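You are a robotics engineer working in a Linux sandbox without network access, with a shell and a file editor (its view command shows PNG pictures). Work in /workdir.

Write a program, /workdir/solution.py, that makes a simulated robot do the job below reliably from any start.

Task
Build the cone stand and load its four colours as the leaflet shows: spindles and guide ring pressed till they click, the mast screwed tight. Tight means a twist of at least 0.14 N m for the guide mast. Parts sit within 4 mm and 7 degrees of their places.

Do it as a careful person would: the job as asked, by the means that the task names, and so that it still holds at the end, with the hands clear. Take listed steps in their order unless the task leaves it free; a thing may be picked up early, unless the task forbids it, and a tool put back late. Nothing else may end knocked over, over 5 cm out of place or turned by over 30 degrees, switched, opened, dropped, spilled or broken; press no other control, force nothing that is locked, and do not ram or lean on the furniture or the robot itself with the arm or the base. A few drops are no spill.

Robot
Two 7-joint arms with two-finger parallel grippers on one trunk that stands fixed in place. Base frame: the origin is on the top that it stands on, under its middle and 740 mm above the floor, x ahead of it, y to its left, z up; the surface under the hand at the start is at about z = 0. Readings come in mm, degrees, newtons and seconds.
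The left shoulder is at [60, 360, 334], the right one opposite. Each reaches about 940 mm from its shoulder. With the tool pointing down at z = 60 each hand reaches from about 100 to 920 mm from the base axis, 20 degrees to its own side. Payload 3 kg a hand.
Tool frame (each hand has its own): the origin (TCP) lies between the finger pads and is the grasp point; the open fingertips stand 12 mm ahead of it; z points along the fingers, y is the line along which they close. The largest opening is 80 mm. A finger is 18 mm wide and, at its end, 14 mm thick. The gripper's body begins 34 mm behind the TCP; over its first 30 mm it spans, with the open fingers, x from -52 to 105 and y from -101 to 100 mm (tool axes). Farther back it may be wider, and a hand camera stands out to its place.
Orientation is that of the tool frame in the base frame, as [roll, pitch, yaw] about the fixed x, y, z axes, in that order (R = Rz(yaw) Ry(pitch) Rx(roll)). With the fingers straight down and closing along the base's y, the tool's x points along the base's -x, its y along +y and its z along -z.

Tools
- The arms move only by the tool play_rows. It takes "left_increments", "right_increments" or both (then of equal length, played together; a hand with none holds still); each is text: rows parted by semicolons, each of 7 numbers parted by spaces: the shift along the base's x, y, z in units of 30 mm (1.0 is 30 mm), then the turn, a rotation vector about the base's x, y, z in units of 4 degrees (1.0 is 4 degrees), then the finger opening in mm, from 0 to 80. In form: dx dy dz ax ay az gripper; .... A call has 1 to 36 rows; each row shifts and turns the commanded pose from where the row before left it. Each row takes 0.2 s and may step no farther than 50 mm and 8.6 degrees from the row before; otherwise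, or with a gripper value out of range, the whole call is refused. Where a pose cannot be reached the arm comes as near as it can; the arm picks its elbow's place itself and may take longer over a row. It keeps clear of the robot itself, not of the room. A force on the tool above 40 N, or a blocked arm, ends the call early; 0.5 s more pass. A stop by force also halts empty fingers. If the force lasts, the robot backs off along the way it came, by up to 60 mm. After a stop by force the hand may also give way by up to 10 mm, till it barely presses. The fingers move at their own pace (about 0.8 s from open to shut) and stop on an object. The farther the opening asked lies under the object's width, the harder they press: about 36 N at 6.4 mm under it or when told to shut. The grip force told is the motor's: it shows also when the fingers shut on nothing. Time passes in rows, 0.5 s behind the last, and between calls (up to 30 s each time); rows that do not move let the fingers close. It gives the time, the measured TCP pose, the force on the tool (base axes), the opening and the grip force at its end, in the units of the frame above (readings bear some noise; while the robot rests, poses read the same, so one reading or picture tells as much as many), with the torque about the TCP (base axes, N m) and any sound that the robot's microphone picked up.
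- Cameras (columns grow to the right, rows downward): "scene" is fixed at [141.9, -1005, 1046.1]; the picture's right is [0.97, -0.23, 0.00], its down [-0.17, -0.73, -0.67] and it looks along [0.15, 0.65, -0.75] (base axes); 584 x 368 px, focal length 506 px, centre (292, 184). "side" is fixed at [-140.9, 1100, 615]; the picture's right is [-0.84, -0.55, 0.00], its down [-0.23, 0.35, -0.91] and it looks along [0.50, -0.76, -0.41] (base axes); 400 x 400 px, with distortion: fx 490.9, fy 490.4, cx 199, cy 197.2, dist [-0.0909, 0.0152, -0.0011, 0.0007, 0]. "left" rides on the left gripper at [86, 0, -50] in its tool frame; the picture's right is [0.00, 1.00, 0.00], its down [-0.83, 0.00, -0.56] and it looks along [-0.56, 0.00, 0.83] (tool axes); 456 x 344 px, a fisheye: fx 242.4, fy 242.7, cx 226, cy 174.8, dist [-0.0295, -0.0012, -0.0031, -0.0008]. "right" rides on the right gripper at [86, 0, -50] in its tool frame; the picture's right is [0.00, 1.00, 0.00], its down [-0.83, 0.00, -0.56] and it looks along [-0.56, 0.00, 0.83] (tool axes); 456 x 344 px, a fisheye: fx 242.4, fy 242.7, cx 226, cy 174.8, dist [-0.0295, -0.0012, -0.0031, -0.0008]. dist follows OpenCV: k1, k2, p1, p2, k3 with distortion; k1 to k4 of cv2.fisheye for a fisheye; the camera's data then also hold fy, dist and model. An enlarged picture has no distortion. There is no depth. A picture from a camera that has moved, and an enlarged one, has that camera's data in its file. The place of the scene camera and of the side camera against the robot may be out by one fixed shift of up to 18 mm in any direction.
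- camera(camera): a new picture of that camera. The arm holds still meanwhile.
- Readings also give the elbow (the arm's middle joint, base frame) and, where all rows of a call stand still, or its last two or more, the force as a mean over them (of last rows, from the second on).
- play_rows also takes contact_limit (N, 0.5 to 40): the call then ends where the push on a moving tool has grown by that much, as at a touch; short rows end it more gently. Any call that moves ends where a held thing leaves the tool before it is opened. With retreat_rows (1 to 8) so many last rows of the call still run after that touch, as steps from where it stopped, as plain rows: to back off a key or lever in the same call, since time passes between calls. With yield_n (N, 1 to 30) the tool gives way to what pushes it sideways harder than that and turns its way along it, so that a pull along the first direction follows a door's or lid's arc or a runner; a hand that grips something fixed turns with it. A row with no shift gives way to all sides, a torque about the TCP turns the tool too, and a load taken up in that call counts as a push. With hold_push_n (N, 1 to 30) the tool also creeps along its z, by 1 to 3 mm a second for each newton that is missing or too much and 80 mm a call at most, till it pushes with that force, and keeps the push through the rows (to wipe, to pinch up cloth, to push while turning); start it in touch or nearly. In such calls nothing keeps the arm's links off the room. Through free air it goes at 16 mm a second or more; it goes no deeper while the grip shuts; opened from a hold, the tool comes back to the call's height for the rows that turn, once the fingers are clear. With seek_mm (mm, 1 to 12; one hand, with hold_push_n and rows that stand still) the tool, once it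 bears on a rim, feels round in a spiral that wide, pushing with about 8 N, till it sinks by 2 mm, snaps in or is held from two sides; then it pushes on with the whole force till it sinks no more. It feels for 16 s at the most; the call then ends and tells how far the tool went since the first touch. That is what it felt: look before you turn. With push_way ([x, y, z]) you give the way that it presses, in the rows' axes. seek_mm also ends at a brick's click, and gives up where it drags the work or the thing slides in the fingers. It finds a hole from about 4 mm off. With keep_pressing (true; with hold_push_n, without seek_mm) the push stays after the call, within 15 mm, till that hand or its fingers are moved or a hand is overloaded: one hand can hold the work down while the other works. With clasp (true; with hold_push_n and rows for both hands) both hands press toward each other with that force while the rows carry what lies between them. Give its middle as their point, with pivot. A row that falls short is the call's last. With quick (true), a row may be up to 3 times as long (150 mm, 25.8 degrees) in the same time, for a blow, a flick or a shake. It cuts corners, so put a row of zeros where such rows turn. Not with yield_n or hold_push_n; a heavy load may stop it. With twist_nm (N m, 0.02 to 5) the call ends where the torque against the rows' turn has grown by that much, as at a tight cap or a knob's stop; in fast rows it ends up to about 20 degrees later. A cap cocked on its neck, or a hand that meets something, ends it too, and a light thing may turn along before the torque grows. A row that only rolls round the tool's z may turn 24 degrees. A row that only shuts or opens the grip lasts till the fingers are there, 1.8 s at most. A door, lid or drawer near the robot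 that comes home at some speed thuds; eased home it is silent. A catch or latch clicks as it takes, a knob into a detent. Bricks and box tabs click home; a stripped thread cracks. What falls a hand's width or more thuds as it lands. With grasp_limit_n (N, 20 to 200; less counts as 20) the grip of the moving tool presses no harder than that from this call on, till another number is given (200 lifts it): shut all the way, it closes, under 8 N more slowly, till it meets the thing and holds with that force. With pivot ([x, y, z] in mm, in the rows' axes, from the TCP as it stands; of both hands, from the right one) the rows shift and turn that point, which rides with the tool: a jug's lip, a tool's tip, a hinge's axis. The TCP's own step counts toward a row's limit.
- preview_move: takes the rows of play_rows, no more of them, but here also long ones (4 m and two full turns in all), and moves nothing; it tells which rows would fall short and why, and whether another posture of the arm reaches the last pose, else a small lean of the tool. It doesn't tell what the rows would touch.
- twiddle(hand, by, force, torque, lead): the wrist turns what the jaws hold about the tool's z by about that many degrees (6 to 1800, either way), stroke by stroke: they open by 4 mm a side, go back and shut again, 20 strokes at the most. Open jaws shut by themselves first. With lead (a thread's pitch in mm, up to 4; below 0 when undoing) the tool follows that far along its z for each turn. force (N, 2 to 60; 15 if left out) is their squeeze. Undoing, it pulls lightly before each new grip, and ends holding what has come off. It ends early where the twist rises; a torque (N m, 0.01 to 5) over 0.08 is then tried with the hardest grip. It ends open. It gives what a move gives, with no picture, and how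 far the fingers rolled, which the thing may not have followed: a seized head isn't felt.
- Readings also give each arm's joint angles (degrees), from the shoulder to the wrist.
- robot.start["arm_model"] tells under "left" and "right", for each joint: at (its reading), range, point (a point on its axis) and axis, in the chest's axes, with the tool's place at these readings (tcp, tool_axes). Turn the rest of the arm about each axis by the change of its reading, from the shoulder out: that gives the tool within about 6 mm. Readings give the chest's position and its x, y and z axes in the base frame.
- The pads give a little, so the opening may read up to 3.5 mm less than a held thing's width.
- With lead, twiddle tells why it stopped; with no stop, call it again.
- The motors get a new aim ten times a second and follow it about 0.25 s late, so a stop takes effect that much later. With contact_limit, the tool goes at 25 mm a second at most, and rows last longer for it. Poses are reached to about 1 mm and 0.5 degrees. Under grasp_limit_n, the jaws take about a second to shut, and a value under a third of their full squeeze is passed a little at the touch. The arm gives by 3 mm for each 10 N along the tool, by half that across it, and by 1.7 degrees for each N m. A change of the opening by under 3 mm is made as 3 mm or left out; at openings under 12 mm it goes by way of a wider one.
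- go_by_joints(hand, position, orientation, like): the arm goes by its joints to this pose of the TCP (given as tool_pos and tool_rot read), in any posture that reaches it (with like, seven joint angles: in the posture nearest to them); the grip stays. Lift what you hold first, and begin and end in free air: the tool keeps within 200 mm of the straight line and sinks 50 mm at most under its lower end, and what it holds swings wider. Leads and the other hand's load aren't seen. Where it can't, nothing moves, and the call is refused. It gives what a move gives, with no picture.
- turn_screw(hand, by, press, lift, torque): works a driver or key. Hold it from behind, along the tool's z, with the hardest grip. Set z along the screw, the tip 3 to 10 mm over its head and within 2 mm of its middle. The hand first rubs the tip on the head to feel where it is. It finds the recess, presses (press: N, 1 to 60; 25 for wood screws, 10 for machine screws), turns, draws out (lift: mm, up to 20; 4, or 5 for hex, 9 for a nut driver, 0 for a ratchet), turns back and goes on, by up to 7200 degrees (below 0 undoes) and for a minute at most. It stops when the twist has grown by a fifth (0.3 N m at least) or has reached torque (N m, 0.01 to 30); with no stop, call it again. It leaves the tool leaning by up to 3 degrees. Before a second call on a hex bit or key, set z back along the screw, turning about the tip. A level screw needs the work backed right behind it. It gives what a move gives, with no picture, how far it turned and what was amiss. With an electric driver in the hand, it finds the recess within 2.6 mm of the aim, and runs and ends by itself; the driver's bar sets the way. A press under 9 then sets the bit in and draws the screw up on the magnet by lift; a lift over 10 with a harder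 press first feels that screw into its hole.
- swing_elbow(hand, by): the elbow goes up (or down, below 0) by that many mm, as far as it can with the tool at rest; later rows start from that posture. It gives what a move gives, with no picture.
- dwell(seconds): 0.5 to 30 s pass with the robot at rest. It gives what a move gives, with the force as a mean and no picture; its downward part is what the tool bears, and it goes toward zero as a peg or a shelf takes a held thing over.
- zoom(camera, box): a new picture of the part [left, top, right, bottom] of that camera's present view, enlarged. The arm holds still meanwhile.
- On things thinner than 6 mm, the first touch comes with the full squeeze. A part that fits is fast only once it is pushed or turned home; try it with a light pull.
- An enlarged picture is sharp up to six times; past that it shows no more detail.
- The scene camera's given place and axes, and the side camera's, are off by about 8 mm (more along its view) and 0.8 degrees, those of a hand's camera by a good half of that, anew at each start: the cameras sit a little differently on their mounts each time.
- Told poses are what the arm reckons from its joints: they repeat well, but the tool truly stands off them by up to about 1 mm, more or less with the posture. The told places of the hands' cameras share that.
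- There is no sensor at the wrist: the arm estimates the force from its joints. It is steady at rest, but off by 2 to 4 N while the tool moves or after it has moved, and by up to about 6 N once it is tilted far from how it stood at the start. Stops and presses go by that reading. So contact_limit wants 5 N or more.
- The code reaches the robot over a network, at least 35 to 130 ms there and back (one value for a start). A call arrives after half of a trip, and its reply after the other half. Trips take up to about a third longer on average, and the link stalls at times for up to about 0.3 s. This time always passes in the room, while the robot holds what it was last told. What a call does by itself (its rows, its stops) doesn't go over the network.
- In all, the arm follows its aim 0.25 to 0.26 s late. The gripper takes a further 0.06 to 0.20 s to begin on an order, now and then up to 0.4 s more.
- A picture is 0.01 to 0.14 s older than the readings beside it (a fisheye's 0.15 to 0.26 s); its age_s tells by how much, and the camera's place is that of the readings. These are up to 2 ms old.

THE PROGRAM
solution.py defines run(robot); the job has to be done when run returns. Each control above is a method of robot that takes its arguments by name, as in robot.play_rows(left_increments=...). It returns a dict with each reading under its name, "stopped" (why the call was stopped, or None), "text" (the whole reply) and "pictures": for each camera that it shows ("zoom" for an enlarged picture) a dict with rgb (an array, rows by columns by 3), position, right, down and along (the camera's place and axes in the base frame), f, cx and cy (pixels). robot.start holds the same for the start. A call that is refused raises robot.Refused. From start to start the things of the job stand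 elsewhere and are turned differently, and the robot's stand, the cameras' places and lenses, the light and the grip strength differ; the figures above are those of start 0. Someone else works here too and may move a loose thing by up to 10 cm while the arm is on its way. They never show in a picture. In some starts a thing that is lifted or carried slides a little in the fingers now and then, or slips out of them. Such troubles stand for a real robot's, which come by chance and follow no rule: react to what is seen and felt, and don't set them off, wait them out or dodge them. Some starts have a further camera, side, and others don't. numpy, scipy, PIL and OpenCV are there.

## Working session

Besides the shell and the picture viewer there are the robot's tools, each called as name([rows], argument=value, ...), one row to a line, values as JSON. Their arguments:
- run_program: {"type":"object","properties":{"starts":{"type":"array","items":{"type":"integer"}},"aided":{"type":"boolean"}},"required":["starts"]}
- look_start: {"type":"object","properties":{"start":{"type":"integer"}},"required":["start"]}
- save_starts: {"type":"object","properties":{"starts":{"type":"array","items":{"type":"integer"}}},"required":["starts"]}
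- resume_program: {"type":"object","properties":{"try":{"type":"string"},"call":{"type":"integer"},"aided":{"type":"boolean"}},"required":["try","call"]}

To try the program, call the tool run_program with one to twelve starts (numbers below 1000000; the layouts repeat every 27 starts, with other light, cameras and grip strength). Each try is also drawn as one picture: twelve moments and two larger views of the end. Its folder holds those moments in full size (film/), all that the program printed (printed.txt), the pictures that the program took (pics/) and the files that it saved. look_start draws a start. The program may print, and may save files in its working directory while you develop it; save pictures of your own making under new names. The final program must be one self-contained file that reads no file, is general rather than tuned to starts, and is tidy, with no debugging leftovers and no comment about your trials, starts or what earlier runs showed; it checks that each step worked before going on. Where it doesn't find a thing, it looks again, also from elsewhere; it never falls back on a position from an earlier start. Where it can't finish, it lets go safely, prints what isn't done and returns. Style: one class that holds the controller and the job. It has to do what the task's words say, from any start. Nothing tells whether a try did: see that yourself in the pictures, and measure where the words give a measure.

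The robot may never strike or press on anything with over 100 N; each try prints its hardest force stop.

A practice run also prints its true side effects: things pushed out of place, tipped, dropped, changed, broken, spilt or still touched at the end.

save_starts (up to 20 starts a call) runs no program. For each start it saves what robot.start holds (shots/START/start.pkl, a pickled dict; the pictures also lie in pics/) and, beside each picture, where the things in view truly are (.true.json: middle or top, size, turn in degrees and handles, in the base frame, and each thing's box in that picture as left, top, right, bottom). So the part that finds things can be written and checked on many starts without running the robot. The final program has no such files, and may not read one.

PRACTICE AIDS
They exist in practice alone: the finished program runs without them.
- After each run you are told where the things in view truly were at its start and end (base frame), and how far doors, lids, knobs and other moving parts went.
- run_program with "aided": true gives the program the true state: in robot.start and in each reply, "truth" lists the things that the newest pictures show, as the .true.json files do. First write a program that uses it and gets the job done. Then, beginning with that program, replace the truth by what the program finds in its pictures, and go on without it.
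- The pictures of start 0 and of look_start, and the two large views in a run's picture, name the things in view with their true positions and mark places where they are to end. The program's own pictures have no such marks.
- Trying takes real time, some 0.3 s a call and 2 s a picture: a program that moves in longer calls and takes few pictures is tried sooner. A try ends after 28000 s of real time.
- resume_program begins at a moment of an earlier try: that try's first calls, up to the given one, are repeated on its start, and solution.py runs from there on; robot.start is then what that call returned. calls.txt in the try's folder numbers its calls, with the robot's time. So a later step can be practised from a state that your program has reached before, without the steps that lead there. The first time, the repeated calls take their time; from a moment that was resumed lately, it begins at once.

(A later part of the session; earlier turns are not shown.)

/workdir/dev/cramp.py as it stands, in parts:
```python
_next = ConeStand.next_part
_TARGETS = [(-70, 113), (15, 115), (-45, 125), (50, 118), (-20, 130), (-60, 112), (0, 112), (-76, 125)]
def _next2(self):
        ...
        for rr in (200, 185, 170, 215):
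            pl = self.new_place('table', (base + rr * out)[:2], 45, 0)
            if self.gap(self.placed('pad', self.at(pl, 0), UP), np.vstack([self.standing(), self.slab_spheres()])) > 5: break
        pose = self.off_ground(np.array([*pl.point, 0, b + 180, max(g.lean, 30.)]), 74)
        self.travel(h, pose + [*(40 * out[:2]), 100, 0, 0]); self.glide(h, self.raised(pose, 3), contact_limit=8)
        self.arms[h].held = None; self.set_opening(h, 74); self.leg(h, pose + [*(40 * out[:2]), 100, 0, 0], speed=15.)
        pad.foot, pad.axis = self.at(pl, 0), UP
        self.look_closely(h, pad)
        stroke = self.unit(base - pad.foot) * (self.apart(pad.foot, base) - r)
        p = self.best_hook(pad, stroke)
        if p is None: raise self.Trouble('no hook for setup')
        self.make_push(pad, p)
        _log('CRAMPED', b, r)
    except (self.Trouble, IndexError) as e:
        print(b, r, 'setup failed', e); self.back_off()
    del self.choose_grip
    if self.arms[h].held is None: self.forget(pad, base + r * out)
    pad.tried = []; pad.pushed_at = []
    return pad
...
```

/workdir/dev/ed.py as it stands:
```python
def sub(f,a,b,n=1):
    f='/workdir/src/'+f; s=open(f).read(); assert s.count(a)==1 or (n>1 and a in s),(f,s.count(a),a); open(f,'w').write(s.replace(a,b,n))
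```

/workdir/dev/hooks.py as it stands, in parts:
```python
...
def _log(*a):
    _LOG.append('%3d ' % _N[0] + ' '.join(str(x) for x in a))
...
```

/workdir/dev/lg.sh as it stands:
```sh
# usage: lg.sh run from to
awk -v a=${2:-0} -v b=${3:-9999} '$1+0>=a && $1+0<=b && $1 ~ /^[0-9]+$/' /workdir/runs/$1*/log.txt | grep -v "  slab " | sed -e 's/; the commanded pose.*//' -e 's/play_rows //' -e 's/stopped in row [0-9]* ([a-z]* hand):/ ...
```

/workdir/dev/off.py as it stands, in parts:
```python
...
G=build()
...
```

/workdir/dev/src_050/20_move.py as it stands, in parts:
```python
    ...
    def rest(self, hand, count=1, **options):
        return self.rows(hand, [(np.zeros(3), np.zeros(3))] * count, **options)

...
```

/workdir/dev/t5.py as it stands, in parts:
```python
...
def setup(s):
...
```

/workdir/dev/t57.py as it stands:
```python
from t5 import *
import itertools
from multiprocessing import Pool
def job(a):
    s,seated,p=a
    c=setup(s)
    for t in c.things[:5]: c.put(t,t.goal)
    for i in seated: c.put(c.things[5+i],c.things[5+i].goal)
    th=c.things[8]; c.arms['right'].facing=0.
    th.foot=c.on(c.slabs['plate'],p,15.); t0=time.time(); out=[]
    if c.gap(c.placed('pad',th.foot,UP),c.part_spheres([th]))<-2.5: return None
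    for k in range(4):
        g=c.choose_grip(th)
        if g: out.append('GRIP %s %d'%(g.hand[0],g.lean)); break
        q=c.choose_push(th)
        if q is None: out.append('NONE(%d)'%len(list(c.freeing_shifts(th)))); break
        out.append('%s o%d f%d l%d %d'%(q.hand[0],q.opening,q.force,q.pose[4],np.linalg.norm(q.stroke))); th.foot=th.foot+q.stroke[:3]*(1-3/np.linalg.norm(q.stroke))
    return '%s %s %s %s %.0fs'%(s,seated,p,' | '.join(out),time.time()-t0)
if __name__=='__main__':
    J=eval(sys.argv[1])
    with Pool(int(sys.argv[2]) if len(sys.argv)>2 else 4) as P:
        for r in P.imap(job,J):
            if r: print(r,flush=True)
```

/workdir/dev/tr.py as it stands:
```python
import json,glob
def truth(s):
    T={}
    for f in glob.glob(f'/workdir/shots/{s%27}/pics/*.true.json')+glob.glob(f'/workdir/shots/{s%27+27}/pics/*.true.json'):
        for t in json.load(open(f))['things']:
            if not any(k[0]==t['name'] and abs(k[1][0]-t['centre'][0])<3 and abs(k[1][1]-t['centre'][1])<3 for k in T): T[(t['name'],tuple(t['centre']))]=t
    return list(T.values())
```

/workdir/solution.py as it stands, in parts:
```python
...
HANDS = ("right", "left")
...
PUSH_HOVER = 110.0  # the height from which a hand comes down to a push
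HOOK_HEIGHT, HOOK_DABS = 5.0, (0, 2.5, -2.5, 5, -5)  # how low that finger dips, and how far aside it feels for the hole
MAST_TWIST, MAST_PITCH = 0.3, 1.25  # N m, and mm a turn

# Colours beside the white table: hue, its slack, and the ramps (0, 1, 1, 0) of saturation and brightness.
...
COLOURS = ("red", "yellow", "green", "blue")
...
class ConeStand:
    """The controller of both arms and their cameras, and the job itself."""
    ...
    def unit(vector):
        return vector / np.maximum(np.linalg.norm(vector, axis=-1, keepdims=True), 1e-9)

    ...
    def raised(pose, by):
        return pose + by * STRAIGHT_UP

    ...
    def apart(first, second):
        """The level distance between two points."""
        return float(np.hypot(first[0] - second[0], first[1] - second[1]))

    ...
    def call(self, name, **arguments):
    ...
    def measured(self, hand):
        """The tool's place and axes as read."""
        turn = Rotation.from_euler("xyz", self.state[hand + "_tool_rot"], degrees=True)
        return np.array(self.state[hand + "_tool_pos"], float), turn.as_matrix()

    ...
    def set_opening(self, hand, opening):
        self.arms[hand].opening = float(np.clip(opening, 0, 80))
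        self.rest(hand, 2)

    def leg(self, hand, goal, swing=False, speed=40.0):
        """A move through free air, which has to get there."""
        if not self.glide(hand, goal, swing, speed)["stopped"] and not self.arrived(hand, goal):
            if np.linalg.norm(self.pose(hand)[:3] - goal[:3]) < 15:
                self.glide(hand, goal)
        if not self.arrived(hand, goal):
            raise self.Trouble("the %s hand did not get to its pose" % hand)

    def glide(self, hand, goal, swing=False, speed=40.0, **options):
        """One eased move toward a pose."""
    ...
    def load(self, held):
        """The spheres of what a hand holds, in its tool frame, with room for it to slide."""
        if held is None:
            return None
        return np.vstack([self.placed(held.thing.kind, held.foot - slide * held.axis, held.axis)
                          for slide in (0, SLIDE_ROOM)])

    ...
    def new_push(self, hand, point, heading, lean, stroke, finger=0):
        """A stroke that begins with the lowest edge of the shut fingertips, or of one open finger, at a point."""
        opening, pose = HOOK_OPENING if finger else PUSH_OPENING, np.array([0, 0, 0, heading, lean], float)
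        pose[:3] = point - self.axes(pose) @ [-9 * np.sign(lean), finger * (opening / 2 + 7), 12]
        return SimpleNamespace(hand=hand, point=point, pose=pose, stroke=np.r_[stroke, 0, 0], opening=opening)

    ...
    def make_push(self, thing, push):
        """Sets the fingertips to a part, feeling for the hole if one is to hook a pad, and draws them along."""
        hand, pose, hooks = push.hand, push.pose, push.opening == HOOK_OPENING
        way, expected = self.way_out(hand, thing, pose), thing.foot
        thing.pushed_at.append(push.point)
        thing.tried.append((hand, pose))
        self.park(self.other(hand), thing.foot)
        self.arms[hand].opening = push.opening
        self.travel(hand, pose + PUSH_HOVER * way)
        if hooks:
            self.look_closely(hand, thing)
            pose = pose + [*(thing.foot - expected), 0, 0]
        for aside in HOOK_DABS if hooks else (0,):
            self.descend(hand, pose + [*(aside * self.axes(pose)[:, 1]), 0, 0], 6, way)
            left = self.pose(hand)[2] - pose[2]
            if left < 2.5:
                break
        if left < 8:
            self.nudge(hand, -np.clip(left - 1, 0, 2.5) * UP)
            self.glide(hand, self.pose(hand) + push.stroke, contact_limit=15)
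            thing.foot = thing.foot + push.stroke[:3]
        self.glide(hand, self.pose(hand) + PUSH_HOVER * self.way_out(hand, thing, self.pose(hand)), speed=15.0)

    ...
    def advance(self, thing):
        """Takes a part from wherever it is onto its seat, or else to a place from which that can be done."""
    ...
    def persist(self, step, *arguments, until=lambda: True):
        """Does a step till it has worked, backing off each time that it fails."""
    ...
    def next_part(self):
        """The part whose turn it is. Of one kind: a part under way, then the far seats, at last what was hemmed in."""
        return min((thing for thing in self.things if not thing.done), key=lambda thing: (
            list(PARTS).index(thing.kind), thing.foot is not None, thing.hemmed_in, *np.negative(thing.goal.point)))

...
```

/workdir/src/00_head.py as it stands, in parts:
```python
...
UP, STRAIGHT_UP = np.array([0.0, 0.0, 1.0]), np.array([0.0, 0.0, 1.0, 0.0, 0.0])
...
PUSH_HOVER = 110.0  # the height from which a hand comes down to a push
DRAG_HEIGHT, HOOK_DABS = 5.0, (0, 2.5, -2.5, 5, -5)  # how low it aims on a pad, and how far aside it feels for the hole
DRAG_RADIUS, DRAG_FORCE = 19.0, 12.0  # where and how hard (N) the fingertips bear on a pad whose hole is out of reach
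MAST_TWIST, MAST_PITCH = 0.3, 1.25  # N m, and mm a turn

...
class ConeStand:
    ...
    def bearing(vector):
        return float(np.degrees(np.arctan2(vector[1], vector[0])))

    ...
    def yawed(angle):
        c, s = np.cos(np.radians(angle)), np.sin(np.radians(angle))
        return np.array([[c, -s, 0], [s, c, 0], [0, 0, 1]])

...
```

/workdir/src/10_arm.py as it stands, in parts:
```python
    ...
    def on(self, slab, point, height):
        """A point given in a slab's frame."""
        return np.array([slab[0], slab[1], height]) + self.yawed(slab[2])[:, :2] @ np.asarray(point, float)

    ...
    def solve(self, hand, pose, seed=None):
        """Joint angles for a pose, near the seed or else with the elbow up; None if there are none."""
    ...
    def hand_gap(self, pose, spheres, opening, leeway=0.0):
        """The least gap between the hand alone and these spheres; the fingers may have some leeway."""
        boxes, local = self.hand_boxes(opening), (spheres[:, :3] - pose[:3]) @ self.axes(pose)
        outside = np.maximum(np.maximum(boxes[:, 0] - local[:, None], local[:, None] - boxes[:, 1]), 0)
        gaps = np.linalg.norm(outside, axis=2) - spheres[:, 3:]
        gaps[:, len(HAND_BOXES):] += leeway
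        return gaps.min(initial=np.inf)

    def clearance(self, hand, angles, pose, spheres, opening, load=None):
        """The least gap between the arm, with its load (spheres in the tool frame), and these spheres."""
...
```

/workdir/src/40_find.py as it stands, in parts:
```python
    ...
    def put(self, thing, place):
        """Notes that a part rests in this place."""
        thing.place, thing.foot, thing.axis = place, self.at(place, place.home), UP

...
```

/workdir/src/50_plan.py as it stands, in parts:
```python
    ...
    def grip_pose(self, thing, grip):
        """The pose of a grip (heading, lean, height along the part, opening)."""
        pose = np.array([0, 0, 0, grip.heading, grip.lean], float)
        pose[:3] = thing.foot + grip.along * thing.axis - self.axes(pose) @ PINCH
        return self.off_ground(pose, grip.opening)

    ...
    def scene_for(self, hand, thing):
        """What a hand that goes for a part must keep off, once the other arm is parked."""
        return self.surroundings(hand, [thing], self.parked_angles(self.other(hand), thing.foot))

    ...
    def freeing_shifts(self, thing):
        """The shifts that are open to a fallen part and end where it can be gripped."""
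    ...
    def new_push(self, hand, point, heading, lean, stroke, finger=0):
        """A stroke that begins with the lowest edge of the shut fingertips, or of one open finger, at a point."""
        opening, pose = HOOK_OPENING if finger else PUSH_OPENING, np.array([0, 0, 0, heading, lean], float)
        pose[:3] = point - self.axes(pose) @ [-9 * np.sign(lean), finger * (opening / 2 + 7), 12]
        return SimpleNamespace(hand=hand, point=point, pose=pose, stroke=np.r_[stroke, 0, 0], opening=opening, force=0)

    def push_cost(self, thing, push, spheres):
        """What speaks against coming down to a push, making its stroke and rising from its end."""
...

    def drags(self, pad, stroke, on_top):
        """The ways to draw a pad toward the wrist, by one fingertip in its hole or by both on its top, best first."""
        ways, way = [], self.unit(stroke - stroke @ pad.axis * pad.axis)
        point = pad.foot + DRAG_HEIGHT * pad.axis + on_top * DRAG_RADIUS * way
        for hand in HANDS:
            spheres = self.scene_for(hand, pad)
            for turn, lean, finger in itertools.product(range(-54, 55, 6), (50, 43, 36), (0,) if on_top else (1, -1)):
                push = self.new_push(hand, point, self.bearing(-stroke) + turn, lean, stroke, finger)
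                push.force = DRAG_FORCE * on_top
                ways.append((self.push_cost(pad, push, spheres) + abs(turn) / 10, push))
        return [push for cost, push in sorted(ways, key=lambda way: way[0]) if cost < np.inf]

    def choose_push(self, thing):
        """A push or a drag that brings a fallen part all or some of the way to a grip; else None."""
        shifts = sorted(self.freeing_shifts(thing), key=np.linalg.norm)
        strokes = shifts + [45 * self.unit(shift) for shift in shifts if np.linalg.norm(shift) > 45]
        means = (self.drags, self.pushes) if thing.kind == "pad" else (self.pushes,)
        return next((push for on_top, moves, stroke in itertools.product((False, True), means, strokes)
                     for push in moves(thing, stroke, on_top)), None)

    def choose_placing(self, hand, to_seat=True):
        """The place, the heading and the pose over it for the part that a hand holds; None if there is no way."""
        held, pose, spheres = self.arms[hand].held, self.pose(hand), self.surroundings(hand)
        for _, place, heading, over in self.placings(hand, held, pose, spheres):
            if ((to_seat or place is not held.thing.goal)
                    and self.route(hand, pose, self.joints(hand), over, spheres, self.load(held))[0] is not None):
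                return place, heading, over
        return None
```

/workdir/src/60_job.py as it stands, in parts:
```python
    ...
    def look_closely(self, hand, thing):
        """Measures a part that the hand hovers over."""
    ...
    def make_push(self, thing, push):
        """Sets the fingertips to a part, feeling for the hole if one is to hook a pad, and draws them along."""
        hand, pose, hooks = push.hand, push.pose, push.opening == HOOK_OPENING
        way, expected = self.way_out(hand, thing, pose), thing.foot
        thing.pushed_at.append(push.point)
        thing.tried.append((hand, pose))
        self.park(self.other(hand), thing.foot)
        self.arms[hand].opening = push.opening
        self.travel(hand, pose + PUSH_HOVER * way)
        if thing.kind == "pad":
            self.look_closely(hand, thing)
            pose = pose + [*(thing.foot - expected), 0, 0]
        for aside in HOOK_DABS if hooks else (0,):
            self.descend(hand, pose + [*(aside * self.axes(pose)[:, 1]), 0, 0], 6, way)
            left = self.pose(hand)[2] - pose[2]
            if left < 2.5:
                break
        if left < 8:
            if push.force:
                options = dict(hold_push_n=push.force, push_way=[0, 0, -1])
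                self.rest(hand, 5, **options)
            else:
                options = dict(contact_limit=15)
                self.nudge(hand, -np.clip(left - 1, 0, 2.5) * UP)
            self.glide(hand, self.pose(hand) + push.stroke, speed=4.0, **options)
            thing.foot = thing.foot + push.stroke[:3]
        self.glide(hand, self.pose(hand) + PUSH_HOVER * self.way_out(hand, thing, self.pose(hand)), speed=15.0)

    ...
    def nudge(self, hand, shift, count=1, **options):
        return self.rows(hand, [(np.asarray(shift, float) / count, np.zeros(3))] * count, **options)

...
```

```bash
cd /workdir; cat > dev/t58.py <<'E'
from t5 import *
import itertools
c=setup(177)
for t in c.things[:5]: c.put(t,t.goal)
th=c.things[8]; c.arms['right'].facing=0.
for p,b in (((-36,0),180),((0,-36),-90),((10,-45),-90)):
    th.foot=c.on(c.slabs['plate'],p,15.); way=c.yawed(c.slabs['plate'][2]+b)[:,0]
    print(p,[(round(c.bearing(s)),round(np.linalg.norm(s))) for s in c.freeing_shifts(th)])
    for L in (15,25,50):
        print(L,[(len(c.drags(th,L*way,top))) for top in (False,True)])
    for hand in G['HANDS']:
        sp=c.scene_for(hand,th); point=th.foot+5*UP+19*way
        for lean in (50,43,36,28,20):
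            row=[]
            for turn in range(-24,25,12):
                q=c.new_push(hand,point,c.bearing(-way)+turn,lean,15*way)
                a=c.solve(hand,q.pose)
                row.append('%3.0f/%s'%(c.hand_gap(q.pose,sp,4),'  -' if a is None else '%3.0f'%c.clearance(hand,a,q.pose,sp,4)))
            print('  ',hand,lean,row)
E
cd dev; python t58.py
```

```text
(-36, 0) [(48, 100), (138, 50), (168, 50), (-162, 60), (-72, 90)]
15 [0, 0]
25 [0, 0]
50 [0, 0]
   right 50 [' -6/ -6', '  3/  3', '  5/  1', '  3/-12', ' -6/ -8']
   right 43 [' -8/ -8', ' -5/ -5', ' -4/ -4', ' -5/ -5', ' -8/ -8']
   right 36 [' -9/ -9', '-13/-13', '-12/-12', '-13/-13', ' -9/ -9']
   right 28 [' -9/ -9', '-14/-14', '-14/-14', '-14/-14', ' -9/ -9']
   right 20 [' -8/ -8', ' -9/ -9', '-12/-12', ' -9/ -9', ' -8/ -8']
   left 50 [' -6/ -6', '  3/  3', '  5/  1', '  3/-12', ' -6/ -8']
   left 43 [' -8/ -8', ' -5/ -5', ' -4/ -4', ' -5/ -5', ' -8/ -8']
   left 36 [' -9/ -9', '-13/-13', '-12/-12', '-13/-13', ' -9/ -9']
   left 28 [' -9/ -9', '-14/-14', '-14/-14', '-14/-14', ' -9/ -9']
   left 20 [' -8/ -8', ' -9/ -9', '-12/-12', ' -9/ -9', ' -8/ -8']
(0, -36) [(18, 90), (138, 100), (-132, 50), (-102, 50), (-72, 70)]
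15 [0, 0]
25 [0, 0]
50 [0, 0]
   right 50 [' -6/  -', '  3/  -', '  3/  -', '  3/  -', ' -6/ -6']
   right 43 [' -8/  -', ' -5/  -', ' -4/  -', ' -5/  -', ' -8/ -8']
   right 36 [' -9/  -', '-13/  -', '-12/  -', '-13/  -', ' -9/ -9']
   right 28 [' -9/  -', '-14/  -', '-14/  -', '-14/  -', ' -9/ -9']
   right 20 [' -8/ -8', ' -9/ -9', '-12/  -', ' -9/  -', ' -8/ -8']
   left 50 [' -6/ -6', '  3/  3', '  3/  1', '  3/ -8', ' -6/ -6']
   left 43 [' -8/ -8', ' -5/ -5', ' -4/ -4', ' -5/ -5', ' -8/ -8']
   left 36 [' -9/ -9', '-13/-13', '-12/-12', '-13/-13', ' -9/ -9']
   left 28 [' -9/ -9', '-14/-14', '-14/-14', '-14/-14', ' -9/ -9']
   left 20 [' -8/ -8', ' -9/ -9', '-12/-12', ' -9/ -9', ' -8/ -8']
(10, -45) [(138, 110), (-132, 40), (-102, 50), (-72, 50)]
15 [1, 0]
25 [1, 0]
50 [0, 0]
   right 50 [' -8/  -', '  1/  -', ' -9/  -', ' -3/  -', '  5/ -6']
   right 43 [' -7/  -', '  1/  -', '  3/  -', '  4/  -', ' -1/ -1']
   right 36 [' -8/  -', ' -6/  -', ' -5/  -', ' -4/  -', ' -7/ -7']
   right 28 [' -8/  -', ' -8/  -', '-14/  -', '-14/  -', '-14/-14']
   right 20 [' -8/ -8', ' -8/ -8', '-12/  -', '-12/  -', '-12/-12']
   left 50 [' -8/ -8', '  1/  1', ' -9/ -9', ' -3/-15', '  5/ -6']
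   left 43 [' -7/ -7', '  1/  1', '  3/  3', '  4/  3', ' -1/ -1']
   left 36 [' -8/ -8', ' -6/ -6', ' -5/ -5', ' -4/ -4', ' -7/ -7']
   left 28 [' -8/ -8', ' -8/ -8', '-14/-14', '-14/-14', '-14/-14']
   left 20 [' -8/ -8', ' -8/ -8', '-12/-12', '-12/-12', '-12/-12']
```

```bash
cd /workdir; python - <<'E'
import sys,re; sys.path.insert(0,'dev')
from ed import sub
sub('50_plan.py','''        strokes = shifts + [45 * self.unit(shift) for shift in shifts if np.linalg.norm(shift) > 45]
        means = (self.drags, self.pushes) if thing.kind == "pad" else (self.pushes,)
''','''        means, lengths = ((self.drags, self.pushes), (45, 20)) if thing.kind == "pad" else ((self.pushes,), (45,))
        strokes = shifts + [part * self.unit(shift) for part in lengths for shift in shifts if shift @ shift > part ** 2]
''')
s=open('dev/cramp.py').read()
a=s.index("        stroke = self.unit(base"); b=s.index("        _log('CRAMPED'")
s=s[:a]+'''        g = SimpleNamespace(heading=self.bearing(base - pad.foot), lean=50, along=4.5, opening=74)
        pose = self.grip_pose(pad, g); pose[:2] -= 9 * self.unit(base - pad.foot)[:2]
        self.leg(h, self.raised(pose, 40)); self.glide(h, pose, contact_limit=10)
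        self.set_opening(h, 52.5); self.call('dwell', seconds=0.7)
        self.glide(h, pose + [*(self.unit(base - pad.foot)[:2] * (self.apart(pad.foot, base) - r)), 0, 0, 0], contact_limit=15)
        self.set_opening(h, 74); self.leg(h, self.pose(h) + [*(60 * out[:2]), 100, 0, 0], speed=15.)
'''+s[b:]
s=s.replace("_TARGETS = [(-70, 113), (15, 115), (-45, 125), (50, 118), (-20, 130), (-60, 112), (0, 112), (-76, 125)]","_TARGETS = [(-75, 113), (15, 115), (-10, 112), (50, 118)] * 2")
open('dev/cramp.py','w').write(s)
E
awk 'length>120 {print FILENAME": "FNR}' src/*.py
cat > dev/res.py <<'E'


# ---- dev only: go on from a snapshot of an earlier try
_run = run
def run(robot):
    d = _pk.load(open('/workdir/runs/%s/data.pkl' % _RES[0], 'rb')); robot.start = d['start']
    e = [e for e in d['views'] if e['n'] <= _RES[1]][-1]; s = e['snap']
    def build(c):
        c.things, c.slabs = s['things'], s['slabs']; c.colour_plan = list(COLOURS)
        c.call('dwell', seconds=0.5)
        for h in HANDS:
            last = [v for v in d['views'] if v['n'] <= _RES[1] and v['hand'] == h][-1]['snap']
            a = c.arms[h]; a.facing, a.camera_error, a.white, a.exposure, a.aim = e['facing'][h], last['err'], last['white'], last['exposure'], c.measured(h)
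        for count in range(sum(t.done for t in c.things), _RES[2]):
            c.persist(lambda: c.advance(c.next_part()), until=lambda: sum(thing.done for thing in c.things) > count)
    ConeStand.build = build
    _run(robot)
E
(cat src/*.py dev/hooks.py dev/res.py; echo "_RES = ('055_start177', 328, 6)") > solution.py
```

```text
src/50_plan.py: 281
```

```bash
cd /workdir; python - <<'E'
import sys,re; sys.path.insert(0,'dev')
from ed import sub
sub('50_plan.py','''        strokes = shifts + [part * self.unit(shift) for part in lengths for shift in shifts if shift @ shift > part ** 2]
''','''        strokes = shifts + [length * self.unit(shift) for length in lengths for shift in shifts
                            if np.linalg.norm(shift) > length]
''')
E
awk 'length>120 {print FILENAME": "FNR}' src/*.py
(cat src/*.py dev/hooks.py dev/res.py; echo "_RES = ('055_start177', 328, 6)") > solution.py
```

```text
(no output)
```

resume_program(try="055_start177", call=328, aided=true)

```text
start 177: the program ran to its end; ended at 2277 s after 755 calls; force stops 2, the hardest at 40 N; side effects: none; picture: runs/058_start177/film.png
truly, at the start (base frame, mm): cone stand base middle [321.0, 0.0, 8.0], turned -102.0 degrees; felt pad middle [162.0, 239.0, 5.0], turned -90.0 degrees; red embroidery cone middle [403.0, -188.0, 50.0], turned -108.0 degrees; felt pad middle [297.0, 335.0, 5.0], turned -81.0 degrees; yellow embroidery cone middle [201.0, -231.0, 50.0], turned -126.0 degrees; felt pad middle [399.0, 294.0, 5.0], turned -101.0 degrees; green embroidery cone middle [508.0, -215.0, 50.0], turned -71.0 degrees; felt pad middle [410.0, 394.0, 5.0], turned -100.0 degrees; blue embroidery cone middle [315.0, -206.0, 50.0], turned -88.0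 degrees; cone spindle middle [282.0, 196.0, 52.0], turned -96.0 degrees; cone spindle middle [331.0, 191.0, 52.0], turned -96.0 degrees; cone spindle middle [381.0, 186.0, 52.0], turned -96.0 degrees; cone spindle middle [431.0, 181.0, 52.0], turned -96.0 degrees; guide mast middle [481.0, 177.0, 95.0], turned -96.0 degrees; guide ring middle [383.0, -383.0, 13.0], turned -114.0 degrees; yarn cake middle [740.0, -165.0, 550.0], turned -89.0 degrees
truly, at the end (base frame, mm): cone stand base middle [321.0, 0.0, 8.0], turned -102.0 degrees; felt pad middle [162.0, 239.0, 5.0], turned -90.0 degrees; red embroidery cone middle [403.0, -188.0, 50.0], turned -108.0 degrees; felt pad middle [350.0, 21.0, 20.0], turned -99.0 degrees; yellow embroidery cone middle [201.0, -231.0, 50.0], turned -126.0 degrees; felt pad middle [399.0, 294.0, 5.0], turned -101.0 degrees; green embroidery cone middle [508.0, -215.0, 50.0], turned -71.0 degrees; felt pad middle [410.0, 394.0, 5.0], turned -100.0 degrees; blue embroidery cone middle [315.0, -206.0, 50.0], turned -88.0 degrees; cone spindle middle [261.0, -38.0, 47.0], turned 2.0 degrees; cone spindle middle [283.0, 60.0, 47.0], turned 33.0 degrees; cone spindle middle [359.0, -59.0, 47.0], turned -162.0 degrees; cone spindle middle [380.0, 38.0, 47.0], turned -64.0 degrees; guide mast middle [321.0, 0.0, 90.0], turned -102.0 degrees; guide ring middle [383.0, -383.0, 13.0], turned -114.0 degrees; yarn cake middle [740.0, -537.0, 550.0], turned -88.0 degrees
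Trying again: no hand could get at the felt pad
Trying again: no hand could get at the felt pad
Trying again: no hand could get at the felt pad
Trying again: no hand could get at the felt pad
Trying again: no hand could get at the felt pad
Trying again: no hand could get at the felt pad
Trying again: no hand could get at the felt pad
Trying again: no hand could get at the felt pad
Trying again: no hand could get at the felt pad
Trying again: no hand could get at the felt pad
Trying again: no hand could get at the felt pad
Trying again: no hand could get at the felt pad
Trying again: no hand could get at the felt pad
Trying again: no hand could get at the felt pad
Trying again: no hand could get at the felt pad
Trying again: no hand could get at the felt pad
Trying again: no hand could get at the felt pad
Trying again: no hand could get at the felt pad
Trying again: no hand could get at the felt pad
Trying again: no hand could get at the felt pad
Trying again: no hand could get at the felt pad
Trying again: no hand could get at the felt pad
Trying again: no hand could get at the felt pad
Trying again: no hand could get at the felt pad
Stopping: too many attempts at one step
Not done: felt pad, felt pad, felt pad, felt pad, red cone, yellow cone, green cone, blue cone, guide ring
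```

```bash
cd /workdir; W=230 sh dev/lg.sh 058_start177 0 200 | grep -v "refound\|seat fit" | head -40; tail -2 runs/058_start177/log.txt; sed -n 26,44p runs/058_start177/all.txt | cut -c1-170
```

```text
 27 FOUND felt pad mid [334.9 31.7 19.5] [0.0, 0.0, 1.0] None 0.76 true-est [-1.9 1.3 1.5] tilt 177/0
 27 NO GRIP felt pad [334.9 31.7 15. ]
 27 PUSH felt pad [334.9 31.7 19.5] ('right', array([ 339.6, 53.6, 34.6, -102.2, 50. ]), array([10.6, 48.9]), 4.0)
 39 close [333.4 33. 15. ] 0.86 true-est [-0.4 0. 1.5] tilt 177/0
 41 ! right t=805 [338.9 55.2 38.6] F [-0.2, 1.4, 1.7] T [-0.07, 0.0, 0.11] w 4.7 0.0 TOUCH
 43 off pose right [ -0.2 -0.9 -11.5 0.1 -1. ] [-1.2, -2.3, 7.4] [ 60.8 56.3 2.1 78.9 -12.7 93.1 -10. ]
 44 TROUBLE grasp no hand could get at the felt pad fit 0.86
 71 FOUND felt pad mid [335.5 31.5 19.5] [0.0, 0.0, 1.0] None 0.81 true-est [-0.5 0.5 1.5] tilt 177/0
 71 NO GRIP felt pad [335.5 31.5 15. ]
 71 PUSH felt pad [335.5 31.5 19.5] ('left', array([ 340.2, 53.4, 34.6, -102.2, 50. ]), array([10.6, 48.9]), 4.0)
 83 close [336.1 33.2 15. ] 0.85 true-est [-1.1 -1.2 1.5] tilt 177/0
 85 ! left t=919 [341.6 55.1 38.8] F [1.4, -0.2, 0.9] T [0.11, 0.17, -0.28] w 4.0 0.0 TOUCH
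 87 ! left t=924 [350. 96.4 27.6] F [1.7, 0.3, 1.3] T [0.09, 0.17, -0.16] w 4.0 0.0 the force on the tool passed its limit at 40 N (the readings are from after the stop)
 88 TROUBLE grasp no hand could get at the felt pad fit 0.85
115 FOUND felt pad mid [337.6 30.3 19.5] [0.0, 0.0, 1.0] None 0.79 true-est [-2.6 0.7 1.5] tilt 177/0
115 NO GRIP felt pad [337.6 30.3 15. ]
115 PUSH felt pad [337.6 30.3 19.5] ('right', array([ 342.3, 52.2, 34.6, -102.2, 50. ]), array([10.6, 48.9]), 4.0)
127 close [335.9 31.3 15. ] 0.85 true-est [-0.9 -0.3 1.5] tilt 177/0
129 ! right t=1032 [341.1 54.8 38.4] F [-0.1, 3.3, 3.9] T [-0.04, 0.07, 0.18] w 4.3 0.2 TOUCH
131 off pose right [ -0.4 -0.8 -13.5 -0. -0.3] [-1.4, -1.4, 5.2] [ 60.4 57. 2.5 78.2 -13.3 93.9 -9.9]
132 TROUBLE grasp no hand could get at the felt pad fit 0.85
159 FOUND felt pad mid [336.8 29.3 19.5] [0.0, 0.0, 1.0] None 0.79 true-est [ 0.2 -0.3 1.5] tilt 177/0
159 NO GRIP felt pad [336.8 29.3 15. ]
159 PUSH felt pad [336.8 29.3 19.5] ('left', array([ 341.9, 51.1, 34.6, -108.2, 50. ]), array([10.6, 48.9]), 4.0)
171 close [338.1 30.7 15. ] 0.85 true-est [-1.1 -1.7 1.5] tilt 177/0
173 ! left t=1145 [342.8 52.5 39.3] F [2.3, 0.2, -0.5] T [0.01, 0.22, -0.11] w 3.4 0.0 TOUCH
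175 ! left t=1149 [345.8 67.7 32.2] F [1.8, 0.2, 0.0] T [0.01, 0.31, -0.07] w 3.4 0.1 the force on the tool passed its limit at 40 N (the readings are from after the stop)
176 TROUBLE grasp no hand could get at the felt pad fit 0.85
751 TROUBLE persist too many attempts at one step fit 0.85
755 cpu 630.02941563 real 1427.7426240444183 t 2277.1
26 dwell right t=738.9 [ 202.9 -889.6  278.1] F[1.8, 2.0, 0.0] w36.3 g0.0 {'seconds': 0.7}
27 zoom right t=738.9 [ 202.9 -889.6  278.1] F[1.8, 2.0, 0.0] w36.3 g0.0 {'camera': 'left', 'box': [110, 104, 204, 197]}
28 play_rows left t=767.5 [418.8  50.4 229.8] F[1.1, -0.3, -1.3] w80.0 g0.1 {}
29 play_rows left t=768.4 [419.1  50.7 269.8] F[0.0, 0.3, 0.1] w80.0 g0.1 {}
30 play_rows left t=774.3 [178.6 804.6 370.7] F[0.9, -0.1, -0.7] w80.0 g0.1 {}
31 go_by_joints left t=776.7 [178.6 804.4 385.8] F[0.7, 0.5, -0.3] w80.0 g0.1 {'position': [178.6, 804.6, 385.7], 'orientation': [179.99999999999997, 0.0, -105.1000000000
32 go_by_joints left t=780.9 [201.7 892.5 306.2] F[0.3, 0.1, 0.2] w80.0 g0.0 {'position': [201.60984002975005, 892.5185609097329, 306.0496490556445], 'orientation': [-170
33 go_by_joints right t=785.5 [ 178.7 -804.3  369.7] F[-0.3, -0.3, -0.8] w36.3 g0.1 {'position': [178.95676074715954, -804.1258800929714, 370.0], 'orientation': [-179.999
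34 play_rows right t=792.2 [339.3  53.7 270.4] F[0.5, 0.5, 0.1] w4.7 g0.2 {}
35 go_by_joints right t=794.7 [338.8  53.8 285.9] F[1.2, 1.6, -1.2] w4.7 g0.0 {'position': [339.3, 53.7, 285.4], 'orientation': [-180.0, -22.100486721264346, -102.1495081
36 play_rows right t=796.7 [340.   53.9 174.4] F[1.5, 1.7, 1.4] w4.7 g0.1 {}
37 play_rows right t=797.6 [340.6  53.8 144.2] F[-0.3, 0.9, 0.1] w4.7 g0.0 {}
38 dwell right t=798.9 [340.6  53.6 144. ] F[-0.3, 0.7, 0.1] w4.7 g0.2 {'seconds': 0.7}
39 zoom right t=798.9 [340.6  53.6 144. ] F[-0.3, 0.7, 0.1] w4.7 g0.2 {'camera': 'right', 'box': [175, 184, 278, 287]}
40 play_rows right t=800.1 [338.7  55.6 138.2] F[0.3, 0.8, 1.0] w4.7 g0.0 {}
41 play_rows right t=805.0 [338.9  55.2  38.6] F[-0.2, 1.4, 1.7] w4.7 g0.0 {'contact_limit': 6}
42 play_rows right t=806.6 [339.6  55.9  37.2] F[0.7, 0.9, 11.4] w4.7 g0.1 {'hold_push_n': 12.0, 'push_way': [0, 0, -1]}
43 play_rows right t=810.2 [350.  103.9  25.7] F[-1.2, -2.3, 7.4] w4.7 g0.1 {'hold_push_n': 12.0, 'push_way': [0, 0, -1]}
44 play_rows right t=812.8 [349.4 103.5 133.7] F[0.3, 2.6, -1.8] w4.7 g0.1 {}
```

```bash
cd /workdir; python - <<'E'
import sys,re; sys.path.insert(0,'dev')
from ed import sub
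s=open('src/50_plan.py').read()
a=s.index('    def drags(self, pad, stroke, on_top):'); b=s.index('    def choose_placing(')
s=s[:a]+'''    def hooks(self, pad, stroke):
        """The ways to draw a pad toward the wrist with one fingertip in its hole, the best first."""
        ways, hole = [], pad.foot + HOOK_HEIGHT * pad.axis
        for hand in HANDS:
            spheres = self.scene_for(hand, pad)
            for turn, lean, finger in itertools.product(range(-54, 55, 6), HOOK_LEANS, (1, -1)):
                push = self.new_push(hand, hole, self.bearing(-stroke) + turn, lean, stroke, finger)
                ways.append((self.push_cost(pad, push, spheres) + abs(turn) / 10, push))
        return [push for cost, push in sorted(ways, key=lambda way: way[0]) if cost < np.inf]

    def choose_push(self, thing):
        """A push or a drag that brings a fallen part all or some of the way to a grip; else None."""
        shifts = sorted(self.freeing_shifts(thing), key=np.linalg.norm)
        strokes = shifts + [length * self.unit(shift) for length in (45, 20)[:1 + (thing.kind == "pad")]
                            for shift in shifts if np.linalg.norm(shift) > length]
        drags = (push for stroke in strokes if thing.kind == "pad" for push in self.hooks(thing, stroke))
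        pushes = (push for on_top in (False, True) for stroke in strokes for push in self.pushes(thing, stroke, on_top))
        return next(itertools.chain(drags, pushes), None)

'''+s[b:]
open('src/50_plan.py','w').write(s)
sub('50_plan.py',''', opening=opening, force=0)''',''', opening=opening)''')
sub('00_head.py','''DRAG_HEIGHT, HOOK_DABS = 5.0, (0, 2.5, -2.5, 5, -5)  # how low it aims on a pad, and how far aside it feels for the hole
DRAG_RADIUS, DRAG_FORCE = 19.0, 12.0  # where and how hard (N) the fingertips bear on a pad whose hole is out of reach
''','''HOOK_HEIGHT, HOOK_DABS = 5.0, (0, 2.5, -2.5, 5, -5)  # how low that finger dips, and how far aside it feels for the hole
HOOK_LEANS = (36, 44, 50, 57, 63)
''')
sub('60_job.py','''            if push.force:
                options = dict(hold_push_n=push.force, push_way=[0, 0, -1])
                self.rest(hand, 5, **options)
            else:
                options = dict(contact_limit=15)
                self.nudge(hand, -np.clip(left - 1, 0, 2.5) * UP)
            self.glide(hand, self.pose(hand) + push.stroke, speed=4.0, **options)
''','''            self.nudge(hand, -np.clip(left - 1, 0, 2.5) * UP)
            self.glide(hand, self.pose(hand) + push.stroke, contact_limit=15)
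''')
sub('60_job.py','''        if thing.kind == "pad":
            self.look_closely(hand, thing)
''','''        if hooks:
            self.look_closely(hand, thing)
''')
E
awk 'length>120 {print FILENAME": "FNR}' src/*.py; sed -i "s/'%s o%d f%d l%d %d'%(q.hand\[0\],q.opening,q.force,/'%s o%d l%d %d'%(q.hand[0],q.opening,/" dev/t57.py
cd dev; export OMP_NUM_THREADS=1 OPENBLAS_NUM_THREADS=1; time timeout 560 python t57.py "[(177,(),p) for d,a in ((35,6),(45,10)) for p in ((d,a),(-a,d),(-d,-a),(a,-d))]+[(177,(0,),(36,-10)),(177,(0,),(-10,36)),(177,(0,1),(-36,0)),(177,(0,1),(-10,-40))]" 2
```

```text
177 () (35, 6) NONE(3) 31s
177 () (-6, 35) r o80 l63 50 | GRIP l 32 11s
177 () (-35, -6) l o80 l63 20 | r o80 l50 30 | GRIP l 42 18s
177 () (6, -35) NONE(3) 30s
177 () (45, 10) l o80 l50 39 | GRIP l 32 13s
177 () (-10, 45) r o80 l50 40 | GRIP l 42 14s
177 () (-45, -10) r o80 l50 40 | GRIP l 42 10s
177 () (10, -45) l o80 l50 20 | l o80 l44 20 | l o80 l36 20 | GRIP l 22 30s
177 (0,) (36, -10) NONE(2) 20s
177 (0,) (-10, 36) r o80 l63 20 | GRIP l 12 7s
177 (0, 1) (-36, 0) l o80 l63 45 | GRIP l 32 11s
177 (0, 1) (-10, -40) NONE(1) 13s
real	1m49.351s
user	3m23.150s
sys	0m0.397s
```

```bash
cd /workdir; (cat src/*.py dev/hooks.py dev/res.py; echo "_RES = ('055_start177', 328, 6); MAX_ATTEMPTS = 4") > solution.py
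```

```text
(no output)
```

resume_program(try="055_start177", call=328, aided=true)

```text
start 177: the program ran to its end; ended at 1011 s after 152 calls; force stops 0; side effects: none; picture: runs/059_start177/film.png
truly, at the start (base frame, mm): cone stand base middle [321.0, 0.0, 8.0], turned -102.0 degrees; felt pad middle [162.0, 239.0, 5.0], turned -90.0 degrees; red embroidery cone middle [403.0, -188.0, 50.0], turned -108.0 degrees; felt pad middle [297.0, 335.0, 5.0], turned -81.0 degrees; yellow embroidery cone middle [201.0, -231.0, 50.0], turned -126.0 degrees; felt pad middle [399.0, 294.0, 5.0], turned -101.0 degrees; green embroidery cone middle [508.0, -215.0, 50.0], turned -71.0 degrees; felt pad middle [410.0, 394.0, 5.0], turned -100.0 degrees; blue embroidery cone middle [315.0, -206.0, 50.0], turned -88.0 degrees; cone spindle middle [282.0, 196.0, 52.0], turned -96.0 degrees; cone spindle middle [331.0, 191.0, 52.0], turned -96.0 degrees; cone spindle middle [381.0, 186.0, 52.0], turned -96.0 degrees; cone spindle middle [431.0, 181.0, 52.0], turned -96.0 degrees; guide mast middle [481.0, 177.0, 95.0], turned -96.0 degrees; guide ring middle [383.0, -383.0, 13.0], turned -114.0 degrees; yarn cake middle [740.0, -165.0, 550.0], turned -89.0 degrees
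truly, at the end (base frame, mm): cone stand base middle [321.0, 0.0, 8.0], turned -102.0 degrees; felt pad middle [162.0, 239.0, 5.0], turned -90.0 degrees; red embroidery cone middle [403.0, -188.0, 50.0], turned -108.0 degrees; felt pad middle [380.0, 38.0, 20.0], turned 163.0 degrees; yellow embroidery cone middle [201.0, -231.0, 50.0], turned -126.0 degrees; felt pad middle [399.0, 294.0, 5.0], turned -101.0 degrees; green embroidery cone middle [508.0, -215.0, 50.0], turned -71.0 degrees; felt pad middle [410.0, 394.0, 5.0], turned -100.0 degrees; blue embroidery cone middle [315.0, -206.0, 50.0], turned -88.0 degrees; cone spindle middle [261.0, -38.0, 47.0], turned 2.0 degrees; cone spindle middle [283.0, 60.0, 47.0], turned 33.0 degrees; cone spindle middle [359.0, -59.0, 47.0], turned -162.0 degrees; cone spindle middle [380.0, 38.0, 47.0], turned -58.0 degrees; guide mast middle [321.0, 0.0, 90.0], turned -102.0 degrees; guide ring middle [383.0, -383.0, 13.0], turned -114.0 degrees; yarn cake middle [740.0, -537.0, 550.0], turned -88.0 degrees
Trying again: the felt pad is not where it was
Trying again: no hand could get at the felt pad
Not done: felt pad, felt pad, felt pad, red cone, yellow cone, green cone, blue cone, guide ring
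```

```bash
cd /workdir; W=230 sh dev/lg.sh 059_start177 0 200 | grep -v "refound\|seat fit" | head -40; tail -2 runs/059_start177/log.txt; sed -n 36,50p runs/059_start177/all.txt | cut -c1-170
```

```text
 27 FOUND felt pad mid [334.6 31.9 19.5] [0.0, 0.0, 1.0] None 0.78 true-est [-1.6 1.1 1.5] tilt 177/0
 27 NO GRIP felt pad [334.6 31.9 15. ]
 27 PUSH felt pad [334.6 31.9 19.5] ('right', array([ 382. , 28.4, 33.5, -102.2, 63. ]), array([-13.8, 42.8]), 80.0)
 40 TROUBLE look_closely the felt pad is not where it was fit 0.79
 67 FOUND felt pad mid [333.4 32.3 19.5] [0.0, 0.0, 1.0] None 0.80 true-est [-0.4 0.7 1.5] tilt 177/0
 67 NO GRIP felt pad [333.4 32.3 15. ]
 67 PUSH felt pad [333.4 32.3 19.5] ('left', array([ 380.7, 28.8, 33.5, -102.2, 63. ]), array([33.6, 37.1]), 80.0)
 79 close [334.2 33.9 15. ] 0.80 true-est [-1.2 -0.9 1.5] tilt 177/0
 81 ! left t=877 [381.5 31.5 36.5] F [2.1, -0.5, 0.9] T [-0.03, 0.21, -0.32] w 80.0 0.0 TOUCH
 83 ! left t=879 [379.2 29.9 35.8] F [1.1, -0.4, 0.3] T [0.06, 0.16, -0.22] w 80.0 0.1 TOUCH
 86 TROUBLE grasp no hand could get at the felt pad fit 0.80
113 FOUND felt pad mid [364.5 70. 19.5] [0.0, 0.0, 1.0] None 0.78 true-est [-1.5 -0. 0.5] tilt 180/0
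113 GRIP felt pad [364.5 70. 15. ] right 270 32 4 c26 t=926
128 close [362.7 70. 15. ] 0.78 true-est [0.3 0. 0.5] tilt 180/0
131 ! right t=975 [362.5 72.3 32.3] F [-0.4, 1.8, 2.6] T [-0.01, -0.1, 0.04] w 52.4 0.9 the held thing left the tool
132 picked 52.4 1.1
135 hold pad [-8.1 -0.1 16.7] 33.2 0.73 true-est [-0.6 0.3 1.3] tilt 179/1 w 52.4 1.4
135 to plate [50. 50.] 0.0 [167.3 33.2]
142 hold pad [-9. -0.2 16.1] 33.2 0.78 true-est [-0.7 0.4 1. ] tilt 179/0 w 52.4 1.4
144 set down [380.5 37.3 40.4]
152 cpu 69.998776147 real 246.75921273231506 t 1010.6
148   seat fit [-0.   0.7 -1. ] 0.89 true-est [-0.9  0.7  0.5] tilt 180/0
152 cpu 69.998776147 real 246.75921273231506 t 1010.6
36 go_by_joints right t=782.0 [381.3  28.8 405.1] F[0.0, 1.1, -0.2] w80.0 g0.0 {'position': [381.8, 28.6, 405.2], 'orientation': [179.99999999999997, -22.100121678777587,
37 play_rows right t=784.1 [382.6  28.4 173.3] F[-1.4, 1.6, 0.6] w80.0 g0.2 {}
38 play_rows right t=785.1 [382.8  28.3 143.4] F[-1.0, 2.4, 0.7] w80.0 g0.1 {}
39 dwell right t=786.4 [382.5  28.  143.3] F[-0.3, 2.5, 0.3] w80.0 g0.0 {'seconds': 0.7}
40 zoom right t=786.4 [382.5  28.  143.3] F[-0.3, 2.5, 0.3] w80.0 g0.0 {'camera': 'right', 'box': [228, 231, 329, 331]}
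41 play_rows right t=788.0 [383.   27.8 163.5] F[1.7, 2.0, -0.3] w80.0 g0.0 {'contact_limit': 20}
42 play_rows right t=789.5 [383.1  27.2 210.2] F[0.6, 3.8, -0.2] w80.0 g0.0 {}
43 play_rows right t=791.8 [419.8  21.5 230.1] F[0.5, 1.3, -0.1] w80.0 g0.1 {}
44 dwell right t=793.1 [419.8  21.5 230. ] F[0.6, 1.4, 0.0] w80.0 g0.1 {'seconds': 0.7}
45 camera right t=793.1 [419.8  21.5 230. ] F[0.6, 1.4, 0.0] w80.0 g0.1 {'camera': 'right'}
46 play_rows right t=795.0 [296.8 107.1 229.8] F[0.1, 0.0, -0.3] w80.0 g0.0 {}
47 dwell right t=796.2 [297.1 107.  229.9] F[0.0, -0.1, -0.2] w80.0 g0.1 {'seconds': 0.7}
48 camera right t=796.2 [297.1 107.  229.9] F[0.0, -0.1, -0.2] w80.0 g0.1 {'camera': 'right'}
49 play_rows right t=799.9 [417.3  21.8 209.9] F[0.5, 1.3, -0.6] w80.0 g0.0 {}
50 play_rows right t=800.9 [417.7  21.8 200.1] F[-0.2, 0.4, 0.6] w80.0 g0.2 {}
```

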